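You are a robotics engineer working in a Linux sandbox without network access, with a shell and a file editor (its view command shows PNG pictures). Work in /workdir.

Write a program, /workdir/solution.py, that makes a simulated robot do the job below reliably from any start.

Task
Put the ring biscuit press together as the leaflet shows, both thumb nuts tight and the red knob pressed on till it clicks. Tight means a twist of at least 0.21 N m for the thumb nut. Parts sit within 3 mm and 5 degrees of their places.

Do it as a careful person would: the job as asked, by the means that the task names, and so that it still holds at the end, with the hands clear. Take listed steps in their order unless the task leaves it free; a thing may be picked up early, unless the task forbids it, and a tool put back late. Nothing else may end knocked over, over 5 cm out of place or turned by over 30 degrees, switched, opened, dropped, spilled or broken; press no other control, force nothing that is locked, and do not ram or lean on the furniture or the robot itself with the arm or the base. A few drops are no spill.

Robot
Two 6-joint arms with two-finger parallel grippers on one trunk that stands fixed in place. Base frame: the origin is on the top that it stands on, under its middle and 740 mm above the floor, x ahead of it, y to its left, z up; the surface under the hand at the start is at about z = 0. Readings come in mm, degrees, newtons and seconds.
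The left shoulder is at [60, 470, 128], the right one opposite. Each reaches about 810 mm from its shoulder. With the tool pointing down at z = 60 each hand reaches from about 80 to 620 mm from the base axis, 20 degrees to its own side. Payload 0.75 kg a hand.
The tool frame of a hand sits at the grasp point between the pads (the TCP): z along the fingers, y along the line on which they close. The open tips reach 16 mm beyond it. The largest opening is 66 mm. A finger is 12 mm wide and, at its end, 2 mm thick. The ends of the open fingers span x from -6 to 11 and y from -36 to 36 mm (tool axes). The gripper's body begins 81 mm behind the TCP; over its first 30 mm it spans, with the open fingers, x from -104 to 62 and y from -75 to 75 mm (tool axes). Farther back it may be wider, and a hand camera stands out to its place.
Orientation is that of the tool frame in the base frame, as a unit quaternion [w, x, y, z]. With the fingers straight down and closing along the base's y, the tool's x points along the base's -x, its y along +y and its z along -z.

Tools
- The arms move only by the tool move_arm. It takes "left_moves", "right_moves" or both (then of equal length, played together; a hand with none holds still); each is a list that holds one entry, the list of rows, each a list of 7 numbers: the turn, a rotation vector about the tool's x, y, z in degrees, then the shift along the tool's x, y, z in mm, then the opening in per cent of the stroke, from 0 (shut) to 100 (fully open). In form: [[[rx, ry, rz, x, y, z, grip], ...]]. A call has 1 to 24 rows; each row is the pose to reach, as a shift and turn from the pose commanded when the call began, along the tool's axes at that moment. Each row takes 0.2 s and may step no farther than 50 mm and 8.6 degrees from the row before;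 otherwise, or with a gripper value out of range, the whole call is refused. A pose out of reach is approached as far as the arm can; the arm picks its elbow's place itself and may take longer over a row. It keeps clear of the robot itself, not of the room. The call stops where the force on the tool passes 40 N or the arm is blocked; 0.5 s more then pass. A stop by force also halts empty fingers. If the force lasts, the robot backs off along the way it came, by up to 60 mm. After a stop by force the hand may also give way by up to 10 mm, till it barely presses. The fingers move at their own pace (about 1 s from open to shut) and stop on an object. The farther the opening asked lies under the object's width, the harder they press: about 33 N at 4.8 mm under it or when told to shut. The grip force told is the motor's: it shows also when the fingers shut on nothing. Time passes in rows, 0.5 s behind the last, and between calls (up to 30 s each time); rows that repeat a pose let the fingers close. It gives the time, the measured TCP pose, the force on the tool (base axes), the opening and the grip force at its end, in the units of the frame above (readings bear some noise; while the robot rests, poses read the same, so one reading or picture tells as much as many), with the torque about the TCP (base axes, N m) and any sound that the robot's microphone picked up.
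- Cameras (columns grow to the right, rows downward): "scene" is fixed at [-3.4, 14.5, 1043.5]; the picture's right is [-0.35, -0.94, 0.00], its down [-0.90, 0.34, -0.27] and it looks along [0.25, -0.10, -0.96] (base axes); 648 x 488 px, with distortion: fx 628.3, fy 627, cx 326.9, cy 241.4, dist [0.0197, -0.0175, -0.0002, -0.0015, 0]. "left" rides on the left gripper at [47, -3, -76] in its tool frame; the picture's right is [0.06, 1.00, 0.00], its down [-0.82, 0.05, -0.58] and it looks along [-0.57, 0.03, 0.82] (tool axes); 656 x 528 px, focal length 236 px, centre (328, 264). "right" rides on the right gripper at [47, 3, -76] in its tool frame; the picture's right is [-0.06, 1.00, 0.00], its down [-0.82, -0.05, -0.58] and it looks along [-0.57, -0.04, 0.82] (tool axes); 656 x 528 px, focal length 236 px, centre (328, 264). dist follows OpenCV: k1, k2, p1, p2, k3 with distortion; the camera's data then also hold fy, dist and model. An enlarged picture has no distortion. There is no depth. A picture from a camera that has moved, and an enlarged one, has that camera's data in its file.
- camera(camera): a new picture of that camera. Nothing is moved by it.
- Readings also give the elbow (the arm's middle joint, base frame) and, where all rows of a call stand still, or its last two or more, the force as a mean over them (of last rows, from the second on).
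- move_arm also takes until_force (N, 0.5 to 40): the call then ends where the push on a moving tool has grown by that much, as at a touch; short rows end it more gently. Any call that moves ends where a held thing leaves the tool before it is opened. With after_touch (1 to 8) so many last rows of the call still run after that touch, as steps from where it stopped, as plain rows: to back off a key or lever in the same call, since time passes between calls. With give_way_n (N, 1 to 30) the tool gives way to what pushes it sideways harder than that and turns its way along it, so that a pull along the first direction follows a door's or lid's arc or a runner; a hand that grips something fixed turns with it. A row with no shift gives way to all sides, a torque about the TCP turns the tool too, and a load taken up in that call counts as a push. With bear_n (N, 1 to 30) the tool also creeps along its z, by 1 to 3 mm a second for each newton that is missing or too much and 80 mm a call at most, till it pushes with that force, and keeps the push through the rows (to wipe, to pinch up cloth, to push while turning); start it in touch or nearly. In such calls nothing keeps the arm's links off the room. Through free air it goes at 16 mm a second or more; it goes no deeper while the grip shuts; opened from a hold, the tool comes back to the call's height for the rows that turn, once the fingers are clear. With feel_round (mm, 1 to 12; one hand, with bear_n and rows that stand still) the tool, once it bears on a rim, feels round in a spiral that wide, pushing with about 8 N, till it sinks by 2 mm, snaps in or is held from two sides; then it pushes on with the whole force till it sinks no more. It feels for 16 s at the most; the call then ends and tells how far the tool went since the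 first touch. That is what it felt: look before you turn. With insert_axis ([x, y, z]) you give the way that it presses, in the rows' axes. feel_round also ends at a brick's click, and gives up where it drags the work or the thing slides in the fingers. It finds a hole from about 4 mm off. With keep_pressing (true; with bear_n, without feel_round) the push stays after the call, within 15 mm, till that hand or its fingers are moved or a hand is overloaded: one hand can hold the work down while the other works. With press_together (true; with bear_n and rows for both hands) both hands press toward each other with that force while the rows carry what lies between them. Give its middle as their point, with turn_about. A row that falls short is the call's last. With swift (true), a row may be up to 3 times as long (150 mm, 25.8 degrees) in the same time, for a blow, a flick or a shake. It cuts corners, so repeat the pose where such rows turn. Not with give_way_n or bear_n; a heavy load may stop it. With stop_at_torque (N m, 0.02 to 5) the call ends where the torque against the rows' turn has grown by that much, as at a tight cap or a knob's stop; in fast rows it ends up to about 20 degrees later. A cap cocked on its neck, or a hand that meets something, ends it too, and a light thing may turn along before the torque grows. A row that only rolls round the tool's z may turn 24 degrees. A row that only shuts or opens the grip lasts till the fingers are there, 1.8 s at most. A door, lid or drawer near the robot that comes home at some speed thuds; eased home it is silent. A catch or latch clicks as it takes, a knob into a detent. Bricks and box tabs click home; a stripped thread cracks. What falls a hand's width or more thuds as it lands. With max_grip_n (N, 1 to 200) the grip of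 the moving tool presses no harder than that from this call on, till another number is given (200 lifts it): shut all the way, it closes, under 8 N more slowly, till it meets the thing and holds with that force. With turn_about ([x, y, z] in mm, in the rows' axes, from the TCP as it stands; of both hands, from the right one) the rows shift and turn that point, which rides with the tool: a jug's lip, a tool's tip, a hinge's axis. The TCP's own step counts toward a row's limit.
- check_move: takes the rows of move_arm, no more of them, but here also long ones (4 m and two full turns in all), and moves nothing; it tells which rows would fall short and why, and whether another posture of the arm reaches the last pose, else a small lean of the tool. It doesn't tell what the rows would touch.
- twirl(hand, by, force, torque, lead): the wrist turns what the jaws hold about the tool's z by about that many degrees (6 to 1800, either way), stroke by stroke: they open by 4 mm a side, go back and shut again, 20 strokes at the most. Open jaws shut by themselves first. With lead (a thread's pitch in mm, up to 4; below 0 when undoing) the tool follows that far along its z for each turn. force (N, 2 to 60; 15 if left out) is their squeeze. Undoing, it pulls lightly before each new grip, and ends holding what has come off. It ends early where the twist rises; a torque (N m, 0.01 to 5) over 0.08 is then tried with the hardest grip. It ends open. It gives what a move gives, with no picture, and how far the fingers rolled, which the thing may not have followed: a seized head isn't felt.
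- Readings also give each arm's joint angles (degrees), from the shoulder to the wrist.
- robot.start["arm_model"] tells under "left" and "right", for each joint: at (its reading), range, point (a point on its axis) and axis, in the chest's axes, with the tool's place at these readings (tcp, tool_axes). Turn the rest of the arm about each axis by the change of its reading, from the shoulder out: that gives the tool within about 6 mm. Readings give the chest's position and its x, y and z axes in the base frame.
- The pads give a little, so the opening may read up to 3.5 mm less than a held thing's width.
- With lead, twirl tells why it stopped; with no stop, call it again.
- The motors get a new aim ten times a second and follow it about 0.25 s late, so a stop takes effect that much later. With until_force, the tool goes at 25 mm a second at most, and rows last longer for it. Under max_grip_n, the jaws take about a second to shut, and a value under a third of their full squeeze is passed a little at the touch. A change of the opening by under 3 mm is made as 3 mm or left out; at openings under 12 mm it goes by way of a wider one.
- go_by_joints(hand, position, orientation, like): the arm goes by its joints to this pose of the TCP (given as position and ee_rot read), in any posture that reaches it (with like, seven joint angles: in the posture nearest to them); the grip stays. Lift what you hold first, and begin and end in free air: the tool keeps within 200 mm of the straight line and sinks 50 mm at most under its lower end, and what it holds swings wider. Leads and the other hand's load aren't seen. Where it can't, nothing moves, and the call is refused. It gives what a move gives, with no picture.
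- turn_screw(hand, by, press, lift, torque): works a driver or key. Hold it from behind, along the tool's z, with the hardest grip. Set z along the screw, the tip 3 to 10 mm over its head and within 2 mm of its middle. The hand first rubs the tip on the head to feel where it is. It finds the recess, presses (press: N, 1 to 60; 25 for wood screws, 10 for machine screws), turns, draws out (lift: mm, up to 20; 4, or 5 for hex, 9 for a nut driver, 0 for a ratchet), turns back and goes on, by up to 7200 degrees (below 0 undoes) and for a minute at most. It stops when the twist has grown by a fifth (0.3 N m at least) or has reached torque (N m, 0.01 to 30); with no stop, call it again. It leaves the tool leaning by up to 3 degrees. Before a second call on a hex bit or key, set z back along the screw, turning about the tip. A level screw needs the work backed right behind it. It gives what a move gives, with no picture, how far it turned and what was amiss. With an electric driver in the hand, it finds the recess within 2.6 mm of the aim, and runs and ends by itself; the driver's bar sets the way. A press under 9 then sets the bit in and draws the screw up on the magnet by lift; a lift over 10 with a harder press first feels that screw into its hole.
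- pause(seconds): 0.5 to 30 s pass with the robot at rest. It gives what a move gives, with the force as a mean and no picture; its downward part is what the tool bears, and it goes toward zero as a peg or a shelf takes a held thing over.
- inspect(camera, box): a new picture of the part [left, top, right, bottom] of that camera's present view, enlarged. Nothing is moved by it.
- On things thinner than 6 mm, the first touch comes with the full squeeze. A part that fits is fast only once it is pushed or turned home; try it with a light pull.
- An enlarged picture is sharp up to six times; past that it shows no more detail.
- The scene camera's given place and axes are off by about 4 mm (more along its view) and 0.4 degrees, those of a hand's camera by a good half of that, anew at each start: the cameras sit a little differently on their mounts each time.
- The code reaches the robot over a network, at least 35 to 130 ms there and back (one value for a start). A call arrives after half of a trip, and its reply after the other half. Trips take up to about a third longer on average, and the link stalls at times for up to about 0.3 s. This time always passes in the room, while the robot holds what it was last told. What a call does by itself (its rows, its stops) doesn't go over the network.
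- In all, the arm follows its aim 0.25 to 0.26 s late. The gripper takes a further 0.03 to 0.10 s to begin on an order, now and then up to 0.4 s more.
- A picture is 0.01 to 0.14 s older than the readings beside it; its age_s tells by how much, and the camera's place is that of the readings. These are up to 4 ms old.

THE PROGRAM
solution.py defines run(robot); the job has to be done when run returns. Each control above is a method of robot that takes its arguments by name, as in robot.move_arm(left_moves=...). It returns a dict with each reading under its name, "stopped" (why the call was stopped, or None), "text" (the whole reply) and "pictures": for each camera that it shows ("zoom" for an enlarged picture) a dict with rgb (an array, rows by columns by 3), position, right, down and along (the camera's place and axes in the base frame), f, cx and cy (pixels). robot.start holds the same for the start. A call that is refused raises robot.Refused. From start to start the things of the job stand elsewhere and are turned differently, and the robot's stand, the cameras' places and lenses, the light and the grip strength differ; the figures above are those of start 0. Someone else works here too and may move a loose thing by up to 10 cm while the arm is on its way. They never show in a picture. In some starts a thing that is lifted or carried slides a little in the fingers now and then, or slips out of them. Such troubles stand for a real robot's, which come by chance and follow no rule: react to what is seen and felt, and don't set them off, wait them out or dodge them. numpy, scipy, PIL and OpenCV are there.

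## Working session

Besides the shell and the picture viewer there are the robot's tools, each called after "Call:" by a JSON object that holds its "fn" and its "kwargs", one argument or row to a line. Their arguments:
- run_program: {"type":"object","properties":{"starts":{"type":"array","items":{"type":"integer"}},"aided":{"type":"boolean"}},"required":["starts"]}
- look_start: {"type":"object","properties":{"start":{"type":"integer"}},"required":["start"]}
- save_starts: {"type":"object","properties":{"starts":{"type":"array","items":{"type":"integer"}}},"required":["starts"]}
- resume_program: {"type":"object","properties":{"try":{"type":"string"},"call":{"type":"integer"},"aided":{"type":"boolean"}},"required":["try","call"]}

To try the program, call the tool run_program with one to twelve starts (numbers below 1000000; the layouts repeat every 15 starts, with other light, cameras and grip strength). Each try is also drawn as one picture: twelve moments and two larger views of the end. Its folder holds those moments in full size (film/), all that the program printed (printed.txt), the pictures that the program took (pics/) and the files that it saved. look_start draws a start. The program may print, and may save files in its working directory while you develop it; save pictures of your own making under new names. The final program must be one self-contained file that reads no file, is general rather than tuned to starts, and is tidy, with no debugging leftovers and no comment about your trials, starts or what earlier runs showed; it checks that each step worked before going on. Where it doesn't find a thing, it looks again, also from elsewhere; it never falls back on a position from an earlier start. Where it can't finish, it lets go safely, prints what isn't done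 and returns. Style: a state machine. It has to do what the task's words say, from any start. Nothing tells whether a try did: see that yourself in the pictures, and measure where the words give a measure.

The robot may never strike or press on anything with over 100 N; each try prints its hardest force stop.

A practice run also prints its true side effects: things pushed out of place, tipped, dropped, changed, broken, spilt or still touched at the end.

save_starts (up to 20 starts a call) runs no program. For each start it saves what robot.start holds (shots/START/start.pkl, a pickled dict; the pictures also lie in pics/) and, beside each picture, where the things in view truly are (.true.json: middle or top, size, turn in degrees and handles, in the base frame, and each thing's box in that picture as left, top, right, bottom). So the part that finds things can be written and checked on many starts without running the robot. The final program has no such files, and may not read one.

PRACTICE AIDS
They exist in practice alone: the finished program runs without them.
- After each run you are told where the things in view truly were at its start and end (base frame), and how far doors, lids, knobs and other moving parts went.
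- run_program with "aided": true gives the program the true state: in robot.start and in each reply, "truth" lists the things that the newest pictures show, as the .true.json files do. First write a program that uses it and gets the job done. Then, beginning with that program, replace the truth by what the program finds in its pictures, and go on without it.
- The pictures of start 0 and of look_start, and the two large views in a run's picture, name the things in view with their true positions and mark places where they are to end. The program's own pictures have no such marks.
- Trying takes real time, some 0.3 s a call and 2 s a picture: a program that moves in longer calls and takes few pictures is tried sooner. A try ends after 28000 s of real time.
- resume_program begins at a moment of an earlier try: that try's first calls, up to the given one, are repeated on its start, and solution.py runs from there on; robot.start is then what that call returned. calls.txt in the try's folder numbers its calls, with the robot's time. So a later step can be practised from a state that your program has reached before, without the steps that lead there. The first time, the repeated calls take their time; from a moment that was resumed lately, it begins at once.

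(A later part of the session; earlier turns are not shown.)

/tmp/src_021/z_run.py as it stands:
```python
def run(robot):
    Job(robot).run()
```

```bash
cd /workdir && sed -n 893,1022p runs/022_start43/log.txt | sed -E 's/ sd \[.*//; s/ +/ /g' | cut -c1-150 | grep -v -E "STATE|align_stand"
```

```text
[399 1232s 3089] truth [325.0, 308.0, 14.0] tilt 0 yaw -87.0 mine-truth [ 3.56 -10.29 -4.77] tilt 0.8
[399 1232s 3089] weigh bridge [329. 298. 9.] tilt 1 q 0.80 g 4.9
[400 1238s 3093] move l 3 to [328.17 304.57 38.67] err [-0.7 0.64 -1.14] [0.03 0.24 0.01] F [1.2 0.9 2.5] w 46.6
[401 1240s 3096] move l 3 to [328.51 298.6 17.5 ] err [-0.98 0.57 -0.29] [-0.12 0.34 0.01] F [1. 1.1 3.1] w 46.6
[402 1242s 3099] move l 1 to [328.56 297.78 14.61] err [-0.48 -1.03 0.41] [0.04 0.01 0.05] F [-0.3 1.1 2.4] w 46.6
[404 1247s 3108] move l 7 to [328.2 296.44 64.93] err [-0.12 0.98 1.1 ] [ 0.09 -0.32 0.06] F [ 0.8 -0.1 -5.5] w 29.8
[405 1247s 3111] fit f116_check_hold_bridge ['left'] score 0.85 n 283 shift [2.7 0.02 0.86] turn [0.47 0.5 0.32]
[405 1247s 3111] truth [328.0, 308.0, 65.0] tilt 0 yaw -87.0 mine-truth [ 3.33 -9.4 -3.37] tilt 0.3
[405 1247s 3111] fit f116_check_hold_bridge ['left'] score 0.85 n 283 shift [2.6 0.05 7.86] turn [0.47 0.51 0.32]
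[405 1247s 3111] truth [328.0, 308.0, 65.0] tilt 0 yaw -87.0 mine-truth [ 3.33 -9.41 -3.38] tilt 0.3
[405 1247s 3112] in hand: pad [ 1.17 -2.7 10.81] axis [-0.27 0.01 -0.96]
[406 1255s 3122] move l 19 to [363.85 61.53 255.31] err [ 1.92 -0.91 -7.14] [ 1.08 -0.31 0.35] F [ 6. -9.6 2.6] w 29.8
[407 1260s 3131] move r 14 to [330.7 -70.02 356.16] err [-2.35 -2.16 1.87] [ 0.07 0.2 -0.46] F [3.6 5.3 3.7] w 18.7
[409 1260s 3143] fit f118_align_bridge ['right'] score 0.70 n 241 shift [ 0.47 1.04 -1.07] turn [ 1.4 -0.05 0.54]
[409 1260s 3143] truth [357.0, 68.0, 246.0] tilt 2 yaw -18.0 mine-truth [ 8.7 -2.96 -2.77] tilt 2.4
[409 1260s 3144] fit f118_align_bridge ['right'] score 0.74 n 237 shift [-3.38 3.24 5.46] turn [ 1.21 -0.35 -0.16]
[409 1260s 3144] truth [357.0, 68.0, 246.0] tilt 2 yaw -18.0 mine-truth [ 4.94 -0.69 -3.3 ] tilt 2.3
[409 1260s 3145] in hand: pad [ 1.03 -3.78 11.93] axis [-0.27 -0.01 -0.96]
[410 1272s 3155] move l 1 to [364.23 60.3 250.43] err [ 1.67 0.19 -0.48] [ 0.47 -0.47 0.21] F [ 4.4 -9. 3.1] w 29.8
[411 1274s 3159] move l 1 to [364.23 60.3 248.93] err [-0.55 -0.24 -0.02] [-0.27 -0.22 -0.03] F [ 5. -6.3 1.8] w 29.8
[412 1275s 3161] move l 1 to [364.23 60.3 247.93] err [-0.16 0.09 3.68] [-0.16 -0.23 0. ] F [-5.5 8. -5.9] w 29.8
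[413 1278s 3167] move l 6 to [364.23 60.3 237.43] err [-0.58 0.7 4.5 ] [-0.53 -0.53 -0.23] F [ 5.6 -7.5 6.1] w 29.8
[414 1284s 3181] move l 22 to [364.23 60.3 237.43] err [-0.02 -0.75 4.39] [-0.26 -0.22 -0.06] F [-5.6 7.5 -3.3] w 29.8
[414 1284s 3181] gate 62.5 offset [ 0.86 -0.24 0. ] height 59.9 False
[415 1286s 3186] move l 1 to [363.37 60.54 250.43] err [0.26 0.05 1.37] [-0.12 -0.01 -0. ] F [-4.8 7.5 -5.9] w 29.8
[417 1286s 3195] fit f120_align_bridge ['right'] score 0.74 n 246 shift [ 1.3 1.39 -0.79] turn [0.18 0.09 0.37]
[417 1286s 3195] truth [355.0, 67.0, 249.0] tilt 1 yaw -19.0 mine-truth [10.54 -1.51 -3.88] tilt 0.1
[417 1286s 3196] fit f120_align_bridge ['right'] score 0.75 n 242 shift [1.51 1.97 5.98] turn [-0.08 -0.05 -0.1 ]
[417 1286s 3196] truth [355.0, 67.0, 249.0] tilt 1 yaw -19.0 mine-truth [10.75 -1.05 -4.12] tilt 0.2
[417 1286s 3196] in hand: pad [ 0.22 -5.5 12.72] axis [-0.28 -0.02 -0.96]
[418 1293s 3203] move l 1 to [362.94 58.91 251.22] err [-0.48 -0.16 0.78] [-0.05 -0.01 0.24] F [ 4.2 -6.4 1.4] w 29.8
[419 1295s 3205] move l 1 to [362.94 58.91 249.72] err [-0.59 -0.46 0.87] [-0.01 0.09 0.12] F [ 4.5 -6.9 3.5] w 29.8
[420 1297s 3208] move l 1 to [362.94 58.91 248.72] err [ 0.23 -0.22 0.78] [ 0.13 -0.06 -0.22] F [ 3.9 -7.9 4. ] w 29.8
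[421 1299s 3212] move l 3 to [362.94 58.91 238.22] err [-0.7 0.57 3.59] [-0.39 -0.33 -0.23] F [ 5.1 -7.6 5.6] w 29.8
[422 1305s 3229] move l 22 to [362.94 58.91 238.22] err [0.71 0.59 3.69] [-0.41 -0.44 -0.23] F [-5. 7.3 -3. ] w 29.8
[423 1311s 3245] move l 22 to [362.94 58.91 238.22] err [0.1 1.66 3.69] [-0.55 -0.4 -0.01] F [-4.8 6.5 -3.1] w 29.8
[423 1311s 3245] gate 62.5 offset [ 0.88 -0.25 0. ] height 59.2 False
[424 1313s 3250] move l 1 to [362.06 59.16 251.22] err [ 0.22 1.17 -1.02] [-0.18 -0.12 0.19] F [-5.6 7.3 -6.5] w 29.8
[426 1313s 3261] fit f122_align_bridge ['right'] score 0.78 n 246 shift [ 1.09 1.63 -1.26] turn [ 0.31 -0.45 -0.58]
[426 1313s 3261] truth [354.0, 67.0, 248.0] tilt 1 yaw -19.0 mine-truth [10.93 -0.07 -5.61] tilt 0.6
[426 1313s 3261] fit f122_align_bridge ['right'] score 0.79 n 244 shift [1.46 2.04 5.56] turn [ 0.39 -0.38 -0.44]
[426 1313s 3261] truth [354.0, 67.0, 248.0] tilt 1 yaw -19.0 mine-truth [11.16 0.2 -5.82] tilt 0.5
[426 1313s 3261] in hand: pad [-0.28 -7.39 13.99] axis [-0.27 -0.02 -0.96]
[427 1321s 3269] move l 1 to [362.26 57.17 252.49] err [ 0.29 0.45 -0.11] [ 0.1 -0.32 0.09] F [-5. 7.7 -6.5] w 29.8
[428 1323s 3272] move l 1 to [362.26 57.17 250.99] err [-0.75 -0.67 1.16] [-0.03 0.05 -0.17] F [ 1.9 -2.4 2.1] w 29.8
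[429 1325s 3276] move l 1 to [362.26 57.17 249.99] err [-0.55 -0.77 0.56] [-0.03 0.05 -0.17] F [ 3.3 -3.5 -0.2] w 29.8
[430 1327s 3279] move l 1 to [362.26 57.17 249.49] err [-0.55 -0.67 1.26] [-0.03 0.05 -0.17] F [ 4.2 -6.9 2.9] w 29.8
[431 1329s 3282] move l 1 to [362.26 57.17 248.99] err [-0.45 -0.75 -1.53] [ 0.12 0.13 -0.29] F [ 5.1 -8. 3. ] w 29.8
[432 1331s 3287] move l 3 to [362.26 57.17 239.49] err [-0.5 -0.65 2.48] [-0.42 -0.12 -0.04] F [ 6.1 -7.6 5.5] w 29.8
[432 1331s 3287] gate 62.5 offset [ 1.26 -0.36 0. ] height 57.9 True
[433 1333s 3293] move l 2 to [361. 57.53 219.99] err [-1.29 2.43 22.18] [-2.6 -2.06 -0.24] F [ 4.2 -5.2 16.1] w 29.8
[434 1335s 3299] move l 2 to [361. 57.53 218.49] err [-0.55 1. 23.18] [-2.22 -1.54 0.16] F [-3.6 5.6 14.6] w 29.8
[435 1337s 3307] move l 3 to [361. 57.53 217.49] err [ 0.48 1.16 16.51] [-1.72 -1.64 -0.14] F [ 2. -0.7 20.6] w 29.8
[436 1339s 3313] move l 2 to [361. 57.53 216.99] err [ -2.4 1.31 -18.7 ] [2.23 1.94 0.14] F [ 0.8 -2.5 6.9] w 29.4
[437 1341s 3320] move l 2 to [361. 57.53 216.49] err [ -0.38 -1.67 -13.62] [ 1.4 1.03 -0.07] F [ 0.2 -0.3 -4.4] w 29.4
[438 1343s 3326] move l 2 to [361. 57.53 206.99] err [-1.03 -0.71 -7.84] [ 0.63 0.6 -0.07] F [ 5. -8.2 1.5] w 29.4
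[438 1343s 3326] gate 30 offset [0. 0. 0.] height 15.2 True
[439 1345s 3331] move l 1 to [361. 57.53 201.99] err [-0.8 -0.47 -3.75] [ 0.23 0.33 -0.01] F [ 4.9 -8.2 3.7] w 29.4
[440 1347s 3337] move l 1 to [361. 57.53 200.49] err [-0.06 -0.24 -2.03] [0.4 0.06 0.01] F [ 4.6 -5.9 0.1] w 29.4
[441 1349s 3344] move l 3 to [361. 57.53 188.99] err [-0.18 -0.71 9.14] [-0.75 -0.66 -0.15] F [ 3.8 -5.7 8.1] w 29.3
[442 1355s 3362] move l 22 to [361. 57.53 188.99] err [ 0.15 -1.09 8.93] [-1.27 -0.92 -0.12] F [-4.3 6.2 5.4] w 29.3
[443 1361s 3381] move l 22 to [361. 57.53 188.99] err [-0.25 -1.78 8.83] [-1.13 -0.82 -0.09] F [-3.4 2.9 7.2] w 29.3
[443 1361s 3381] gate 12 offset [0. 0. 0.] height 13.7 False
[444 1363s 3387] move l 1 to [361. 57.53 201.99] err [-0.95 -0.59 -3.65] [ 0.09 -0. -0.26] F [-3.5 6.3 -5. ] w 29.3
[446 1363s 3400] fit f124_align_bridge ['right'] score 0.71 n 258 shift [0.3 1.17 6.33] turn [ 4.9 -2.67 -1.8 ]
[446 1363s 3400] truth [352.0, 63.0, 206.0] tilt 4 yaw -20.0 mine-truth [11.62 2.03 -8.41] tilt 5.6
[446 1363s 3401] fit f124_align_bridge ['right'] score 0.77 n 267 shift [ 0.3 0.58 15.36] turn [ 5.1 -1.45 -0.62]
[446 1363s 3401] truth [352.0, 63.0, 206.0] tilt 4 yaw -20.0 mine-truth [10.99 0.74 -7.13] tilt 5.4
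[446 1363s 3401] in hand: pad [-0.24 -9.2 7.81] axis [-0.25 -0.12 -0.96]
[447 1372s 3420] move l 2 to [360.46 55.8 195.81] err [-0.28 -1.02 3.27] [-0.39 -0.1 -0.39] F [ 4.3 -7.3 3.3] w 29.3
[448 1374s 3426] move l 1 to [360.46 55.8 194.31] err [-0.26 -0.96 4.66] [-0.66 -0.28 -0.29] F [ 0.6 -3.1 15.2] w 29.3
[449 1376s 3432] move l 1 to [360.46 55.8 193.31] err [-0.12 -0.95 5.59] [-0.49 -0.53 -0.14] F [-1.4 -1.4 13. ] w 29.3
[450 1378s 3438] move l 1 to [360.46 55.8 192.81] err [-0.1 -0.96 5.99] [-0.52 -0.64 -0.02] F [-3.9 3.5 12.2] w 29.3
[451 1380s 3444] move l 1 to [360.46 55.8 192.31] err [ 0.13 -0.97 3.97] [-0.69 -0.26 -0.08] F [-0.6 -1.1 13.4] w 28.6
[452 1382s 3453] move l 6 to [360.46 55.8 182.81] err [-0.18 -2.22 7.05] [-0.89 -0.23 -0.25] F [ 2.2 -5.8 19.2] w 26.9
[453 1388s 3473] move l 22 to [360.46 55.8 182.81] err [0.83 0.65 5.7 ] [-0.31 -0.28 0.52] F [-6.7 6.6 9.5] w 26.2
[454 1394s 3493] move l 22 to [360.46 55.8 182.81] err [1.34 2.8 5.41] [-0.65 -0.54 1.07] F [-5.5 7.2 10.8] w 26.2
[454 1394s 3493] gate 12 offset [0. 0. 0.] height 10.3 False
[455 1396s 3500] move l 1 to [360.46 55.8 195.81] err [ 1.15 3.02 -7.67] [0.71 0.38 0.63] F [-4.2 6.3 1.4] w 26.2
[457 1396s 3513] fit f126_align_bridge ['right'] score 0.63 n 260 shift [1.23 4.17 8.13] turn [-0. -3.73 -0.91]
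[457 1396s 3513] truth [353.0, 66.0, 206.0] tilt 0 yaw -16.0 mine-truth [ 13.2 5.24 -11.4 ] tilt 3.4
[457 1396s 3514] fit f126_align_bridge ['right'] score 0.73 n 271 shift [-6.36 3.92 18. ] turn [ 0.73 -1.22 1.88]
[457 1396s 3514] truth [353.0, 66.0, 206.0] tilt 0 yaw -16.0 mine-truth [ 5.16 4.33 -8.65] tilt 1.7
[457 1396s 3514] fit f126_align_bridge ['right'] score 0.18 n 273 shift [-8.26 5.12 10.13] turn [ 2.42 9.52 -0.61]
[457 1396s 3514] truth [353.0, 66.0, 206.0] tilt 0 yaw -16.0 mine-truth [ 3.04 4.8 -23.44] tilt 10.5
[457 1396s 3514] in hand: pad [ 6.62 -10.76 -3.09] axis [-0.24 -0.14 -0.96]
[458 1405s 3537] move l 1 to [366.48 52.16 184.91] err [-0.13 0.76 3.67] [0.2 0.07 0.43] F [-6.2 7.4 7.2] w 26.2
[459 1407s 3545] move l 1 to [366.48 52.16 183.41] err [0.69 0.17 5.14] [-0.54 -0.26 0.36] F [ 3.7 -5.5 14.7] w 26.2
[460 1409s 3552] move l 1 to [366.48 52.16 182.41] err [0.71 0.04 5.84] [-0.7 -0.47 0.34] F [ 0.7 0. 19. ] w 26.2
[461 1411s 3559] move l 1 to [366.48 52.16 181.91] err [ 0.51 -0.26 5.64] [-0.69 -0.48 0.23] F [ 2.3 -5.3 19.5] w 26.4
[462 1414s 3570] move l 6 to [366.48 52.16 171.91] err [ 0.63 -2.07 8.91] [-1.3 -0.86 -0.08] F [ 0.5 -2.9 30.1] w 25.0
[463 1419s 3592] move l 22 to [366.48 52.16 171.91] err [ 1.03 -0.61 8.81] [-1.02 -0.95 -0.64] F [-4.1 4.8 16.6] w 24.7
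[464 1426s 3614] move l 22 to [366.48 52.16 171.91] err [2.23 0.05 8.73] [-0.68 -0.87 -0.36] F [-5.2 7.4 14.7] w 24.6
[464 1426s 3614] TROUBLE insert it has left the fingers
[466 1432s 3634] move r 14 to [ 290.04 -419.74 290.52] err [-1.33 0.34 2.85] [ 0.89 -1.14 0.09] F [4.8 0.2 3. ] w 66.0
```

```bash
cd /workdir && wc -l src/*.py && cat build.sh
```

```text
   134 src/a_geom.py
   211 src/b_shapes.py
    64 src/c_parts.py
   259 src/d_fit.py
   239 src/d_search.py
    79 src/e_kin.py
    75 src/f_model.py
   149 src/g_arm.py
   408 src/h_plan.py
   111 src/i_rig.py
   631 src/x_job.py
   139 src/y_dev.py
     2 src/z_run.py
  2501 total
#!/bin/bash
# ./build.sh            -> final solution.py ; ./build.sh dev [extra files] -> with logging
cd /workdir
if [ "$1" = dev ]; then shift; cat src/[a-x]_*.py src/y_dev.py "$@" exp/trace.py > solution.py
else cat src/[a-x]_*.py src/z_run.py > solution.py; fi
python -m py_compile solution.py
```

```bash
cd /workdir && cat src/d_fit.py
```

```text
# ---------------------------------------------------------------- pictures and edge fitting

EDGE, BINS = 0.09, 8


def bins_of(across, down):
    return np.round(np.arctan2(down, across) * (BINS / np.pi)) % BINS


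class View:
    """A pinhole picture; the camera pose's axes are the picture's right, down and viewing direction."""

    def __init__(self, rgb, camera, f, centre, screens=(), valid=None):
        self.rgb, self.camera, self.f, self.centre = rgb, camera, f, np.array(centre, float)
        self.screens = list(screens)
        self.valid = np.ones(rgb.shape[:2], np.uint8) if valid is None else valid

    @cached_property
    def tone(self):
        """The picture on a scale where dark and bright edges count alike."""
        return cv2.GaussianBlur(np.log(self.rgb.astype(np.float32) + 20), (0, 0), 0.7)

    @cached_property
    def maps(self):
        """How clear an edge there is at each pixel, for each direction of its normal; in five ever halved sizes."""
        gx, gy = (cv2.Sobel(self.tone, cv2.CV_32F, *order, scale=0.25) for order in ((1, 0), (0, 1)))
        xx, xy, yy = ((a * b) @ np.ones(3, np.float32) for a, b in ((gx, gx), (gx, gy), (gy, gy)))
        inner, maps = cv2.erode(self.valid, np.ones((5, 5), np.uint8)), []
        for c, s, _ in level(np.arange(BINS) * 180 / BINS).astype(np.float32):
            across = c * c * xx + 2 * c * s * xy + s * s * yy
            share = across / (xx + yy + 1e-9)
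            maps.append(across / (across + EDGE ** 2) * share * share * share * inner)
        sizes = [maps]
        for _ in range(4):
            sizes.append([cv2.dilate(each, np.ones((2, 2), np.uint8))[1::2, 1::2] for each in sizes[-1]])
        return [np.stack([cv2.GaussianBlur(each, (0, 0), 0.8) for each in maps]) for maps in sizes]

    @cached_property
    def paints(self):
        """How well each pixel fits each of the colours that things have."""
        red, green, blue = cv2.split(np.log(cv2.GaussianBlur(self.rgb, (0, 0), 1.0) + np.float32(8)))
        warm, cool = red - green, blue - green
        tint = np.hypot(warm - 0.02, cool + 0.06)
        ridge = cv2.morphologyEx(green + red, cv2.MORPH_TOPHAT, np.ones((7, 7), np.uint8))
        shine = cv2.dilate(ramp(ridge, 0.25, 0.6) * ramp(tint, 0.6, 0.4), np.ones((5, 5), np.uint8))
        ink = cv2.morphologyEx(green, cv2.MORPH_BLACKHAT, np.ones((9, 9), np.uint8))
        ink = cv2.blur(ramp(ink, 0.1, 0.3) * ramp(tint, 0.3, 0.2) * ramp(green + ink, 4.2, 4.5), (41, 41))
        return {'print': ramp(ink, 0.01, 0.05) * ramp(tint, 0.3, 0.2),
                'green': ramp(-warm - cool, 0.3, 0.45) * ramp(-warm, 0.08, 0.18), 'red': ramp(warm, 0.5, 0.7),
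                'brass': ramp(cool, -0.54, -0.68) * ramp(np.abs(warm - 0.2), 0.45, 0.35),
                'blue': ramp(cool - warm, 0.2, 0.35) * ramp(cool, -0.05, 0.05),
                'steel': np.maximum(shine, ramp(tint, 0.33, 0.23) * ramp(green, 3.9, 4.2)),
                'white': ramp(tint, 0.24, 0.14) * ramp(green, 4.15, 4.45),
                'black': ramp(tint, 0.35, 0.22) * ramp(green - max(np.median(green) - 4.7, 0), 4.4, 4.1)}

    def cast(self, poses, points):
        """Columns and rows of the same points at each of many poses."""
        lens = np.array([[self.f, 0, self.centre[0]], [0, self.f, self.centre[1]], [0, 0, 1]]) @ self.camera.R.T
        maps = lens @ np.concatenate([poses.R, (poses.p - self.camera.p)[..., None]], -1)
        ends = np.column_stack([points, np.ones(len(points))]).T
        u, v, depth = (maps.reshape(-1, 4).astype(np.float32) @ ends.astype(np.float32)).reshape(
            len(poses), 3, -1).swapaxes(0, 1)
        depth = np.maximum(depth, 1)
        return u / depth, v / depth

    @cached_property
    def open(self):
        """Which pixels show the table top, or what stands on it, and no part of the robot."""
        rows, columns = np.mgrid[4:self.valid.shape[0] + 4:8, 4:self.valid.shape[1] + 4:8]
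        points = self.reach(np.column_stack([columns.ravel(), rows.ravel()]), 20)
        seen = ~np.logical_or.reduce([screen.blocks(points, self.camera.p) for screen in self.screens])
        return cv2.resize(seen.reshape(rows.shape).astype(np.float32), self.valid.shape[::-1]) * self.valid

    def paint(self, name, bodies):
        """How well each pixel fits a colour, but for those that known parts, or the stand, account for."""
        paint = self.paints[name] * self.open
        for body in [body for body in bodies if body.kind in (*KINDS, 'stand')]:
            for solid in body.shape.solids[2 * (body.kind == 'stand' and name != 'green'):]:
                points = body.pose(solid.rims(1.5))
                if self.camera.local(points)[:, 2].min() > 20:
                    cv2.fillConvexPoly(paint, cv2.convexHull(np.int32(self.project(points))), 0.1)
        return paint

    def response(self, u, v, bins, blur):
        """How clear an edge there is within about blur pixels of each point, for a bin of its normal's direction."""
        halvings = int(np.clip(np.round(np.log2(blur)), 0, 4))
        maps = self.maps[halvings]
        u, v = (u + 0.5) / 2 ** halvings - 0.5, (v + 0.5) / 2 ** halvings - 0.5
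        u[(v < 0) | (v > maps.shape[1] - 1)] = -9
        v += bins * maps.shape[1]
        return cv2.remap(maps.reshape(-1, maps.shape[2]), u, v, cv2.INTER_NEAREST, borderValue=0.25)

    def project(self, points):
        local = self.camera.local(points)
        return self.centre + self.f * local[..., :2] / np.maximum(local[..., 2:], 1e-3)

    def reach(self, pixels, height):
        """Where the lines of sight through pixels come down to a height."""
        rays = np.column_stack([(pixels - self.centre) / self.f, np.ones(len(pixels))]) @ self.camera.R.T
        return self.camera.p + rays * (self.camera.p[2] - height) / np.maximum(-rays[:, 2:], 1e-3)

    def hidden(self, points, bodies):
        """Which points lie behind one of the bodies or the arms."""
        return np.logical_or.reduce([body.blocks(points, self.camera.p) for body in [*bodies, *self.screens]]
                                    + [~self.inside(self.project(points))])

    def inside(self, pixels, margin=2):
        size = np.array(self.valid.shape[::-1])
        within = np.all((pixels >= margin) & (pixels < size - 1 - margin), -1)
        index = np.clip(pixels, 0, size - 1).astype(int)
        return within & (self.valid[index[..., 1], index[..., 0]] > 0)

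    def scale(self, point):
        """Millimetres to the pixel at a point."""
        return max(self.camera.local(point)[2], 20.0) / self.f

    def aimed(self, point, grain, size):
        """The same picture from a camera turned straight at a point, with grain mm to the pixel there."""
        camera = self.camera.turned(swing(self.camera.axis, point - self.camera.p), self.camera.p)
        f, centre = norm(point - camera.p) / grain, (size - 1) / 2
        source = np.array([[self.f, 0, self.centre[0]], [0, self.f, self.centre[1]], [0, 0, 1]])
        target = np.array([[f, 0, centre], [0, f, centre], [0, 0, 1]])
        warp = target @ camera.R.T @ self.camera.R @ np.linalg.inv(source)
        shrink = grain / self.scale(point)
        rgb = cv2.GaussianBlur(self.rgb, (0, 0), 0.4 * shrink) if shrink > 1.3 else self.rgb
        rgb = cv2.warpPerspective(rgb, warp, (size, size), borderMode=cv2.BORDER_REPLICATE)
        valid = cv2.warpPerspective(self.valid, warp, (size, size), flags=cv2.INTER_NEAREST)
        return View(rgb, camera, f, (centre, centre), self.screens, valid)

    def outline(self, bodies, others=(), step=5.0):
        """Visible edge points of bodies: their places, pixels and normals in the picture."""
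        eye, found = self.camera.p, []
        for body in bodies:
            spacing = max(step * self.scale(body.middle), 0.5)
            points, tangents, outs = body.shape.edges(body.pose.local(eye), spacing)
            found.append((body.pose(points), tangents @ body.pose.R.T, outs @ body.pose.R.T))
        points, tangents, outs = [np.concatenate(part) for part in zip(*found)]
        keep = self.inside(self.project(points)) & (self.camera.local(points)[:, 2] > 10)
        points, tangents, lifted = points[keep], tangents[keep], (points + 0.25 * outs)[keep]
        for body in [*bodies, *others, *self.screens]:
            keep = ~body.blocks(lifted, eye)
            points, tangents, lifted = points[keep], tangents[keep], lifted[keep]
        pixels = self.project(points)
        along = unit(self.project(points + 0.05 * tangents) - pixels)
        return points, pixels, np.stack([-along[:, 1], along[:, 0]], 1)

    def slopes(self, points, normals, pivot):
        """How far edge points move along their normals in the picture with a shift and a turn about a pivot."""
        local = self.camera.local(points)
        slope = np.column_stack([normals, -np.sum(normals * local[:, :2], 1) / local[:, 2]])
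        pull = (slope * self.f / local[:, 2:]) @ self.camera.R.T
        return np.hstack([pull, np.radians(np.cross(points - pivot, pull))])

    def contrast(self, pixels, normals, reach):
        """Edge strength along each normal, at offsets -reach ... reach pixels."""
        offsets = np.arange(-reach - 1, reach + 2, dtype=float)
        line = pixels[:, None] + normals[:, None] * offsets[None, :, None]
        along = np.stack([normals[:, 1], -normals[:, 0]], 1)[:, None]
        tone = sum(cv2.remap(self.tone, (line + along * t).astype(np.float32), None, cv2.INTER_LINEAR,
                             borderMode=cv2.BORDER_REPLICATE) for t in (-1.5, 0, 1.5)) / 3
        return np.linalg.norm(tone[:, 2:] - tone[:, :-2], axis=2) * self.inside(line[:, 1:-1], 1)

    def match(self, pixels, normals, spread):
        """For each edge point the offset to the likeliest edge in the picture, and how clear that edge is."""
        reach = int(np.ceil(2.2 * spread)) + 2
        strength = self.contrast(pixels, normals, reach)
        before, here, after = strength[:, :-2], strength[:, 1:-1], strength[:, 2:]
        peak = (here >= before) & (here > after)
        offsets = np.arange(1 - reach, reach) + 0.5 * (after - before) / np.maximum(2 * here - before - after, 1e-6)
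        clear = np.where(peak, here ** 2 / (here ** 2 + EDGE ** 2), 0)
        best = np.argmax(clear * np.exp(-0.5 * (np.where(peak, offsets, 0) / spread) ** 2), 1)
        rows = np.arange(len(pixels))
        return np.where(peak[rows, best], offsets[rows, best], 0), clear[rows, best]


class Fit:
    """A rigid motion that lays bodies on their edges in pictures. The score is the share of edge points that agree;
    doubt is the covariance of the shift (mm) and turn (degrees) at the pivot."""

    def __init__(self, motion=Pose(), score=0.0, count=0, doubt=None, pivot=None):
        self.motion, self.score, self.count, self.doubt, self.pivot = motion, score, count, doubt, pivot
        self.worth = score * count / (count + 20)


def within(shift, turn, axes=np.eye(3)):
    """The covariance of a pose that may be off by a shift and a turn, each one number or one for each axis."""
    spread = np.kron(np.eye(2), axes) * np.concatenate([np.broadcast_to(shift, 3), np.broadcast_to(turn, 3)])
    return spread @ spread.T


def motion_of(change, pivot):
    return Pose().turned(rot(change[..., 3:]), pivot).shifted(change[..., :3])


def change_of(motion, pivot):
    return np.concatenate([motion(pivot) - pivot, rotvec(motion.R)])


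def refine(views, bodies, others, doubt, pivot, motion=Pose(), spreads=(3, 2, 1.5, 1, 1)):
    """Refine the common pose of bodies, beginning at a motion; spreads are the search widths in pixels."""
    prior, fit = np.linalg.inv(doubt), Fit()
    for spread in spreads:
        moved, centre, seen = [body.moved(motion) for body in bodies], motion(pivot), []
        for view in views:
            points, pixels, normals = view.outline(moved, others)
            if len(points):
                seen.append((view.slopes(points, normals, centre), *view.match(pixels, normals, spread)))
        if sum(len(part[1]) for part in seen) < 12:
            return Fit()
        slopes, offsets, clear = [np.concatenate(part) for part in zip(*seen)]
        so_far, change = change_of(motion, pivot), np.zeros(6)
        for _ in range(4):
            weights = clear / (1 + ((offsets - slopes @ change) / (0.6 * spread)) ** 2) ** 2 / (2 + 2 * spread ** 2)
            normal = (slopes.T * weights) @ slopes + prior
            change = np.linalg.solve(normal, slopes.T @ (weights * offsets) - prior @ so_far)
        motion = motion_of(change, centre) @ motion
        agree = clear * np.exp(-0.5 * ((offsets - slopes @ change) / 0.9) ** 2)
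        fit = Fit(motion, float(agree.mean()), len(agree), np.linalg.inv(normal), pivot)
    return fit


def locate(views, bodies, others, doubt, pivot=None):
    """Fit bodies whose pose is in doubt: a swarm of poses is bred on ever finer edge maps, and its best are refined."""
    pivot = bodies[0].middle if pivot is None else pivot
    outlines = [(view, *outline) for view in views for outline in [view.outline(bodies, others)] if len(outline[0])]
    count = sum(len(points) for _, points, _, _ in outlines)
    if count < 12:
        return Fit()
    slopes = np.vstack([view.slopes(points, normals, pivot) for view, points, _, normals in outlines])
    metric, prior, skip = slopes.T @ slopes / count, np.linalg.inv(doubt), count // 200 + 1
    random, swarm = np.random.default_rng(0), np.zeros((1, 6))
    blur = np.sqrt(np.trace(metric @ doubt))
    jitter = 1.5 * doubt
    for blur in np.geomspace(np.clip(blur / 2.5, 1.5, 16), 1.2, 6):
        young = swarm[random.integers(len(swarm), size=1200)]
        swarm = np.vstack([swarm, young + random.normal(size=young.shape) @ np.linalg.cholesky(jitter).T])
        motions = motion_of(swarm, pivot)
        scores = sum(view.response(*view.cast(motions, points[::skip]), bins_of(*normals[::skip].T), blur).sum(1)
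                     for view, points, _, normals in outlines) * skip / count
        swarm = swarm[np.argsort(0.004 * np.sum(swarm @ prior * swarm, 1) - scores)[:40]]
        jitter = np.linalg.inv(2 * prior + 2 * metric / blur ** 2)
    starts = [np.zeros(6)]
    for change in swarm:
        if all((change - start) @ metric @ (change - start) > 2 for start in starts) and len(starts) < 4:
            starts.append(change)
    fits = [refine(views, bodies, others, doubt, pivot, motion_of(start, pivot)) for start in starts]
    return max(fits, key=lambda fit: fit.worth)


def relocate(views, body, others, doubt, guesses, expected):
    """Fit a body from other guesses at its motion. The expected fit stands unless one of these is clearly better."""
    best, bar = expected, expected.worth + 0.06
    for guess in guesses:
        fit = locate(views, [body.moved(guess)], others, doubt)
        if fit.worth > bar:
            best, bar, fit.motion = fit, fit.worth, fit.motion @ guess
    return best
```

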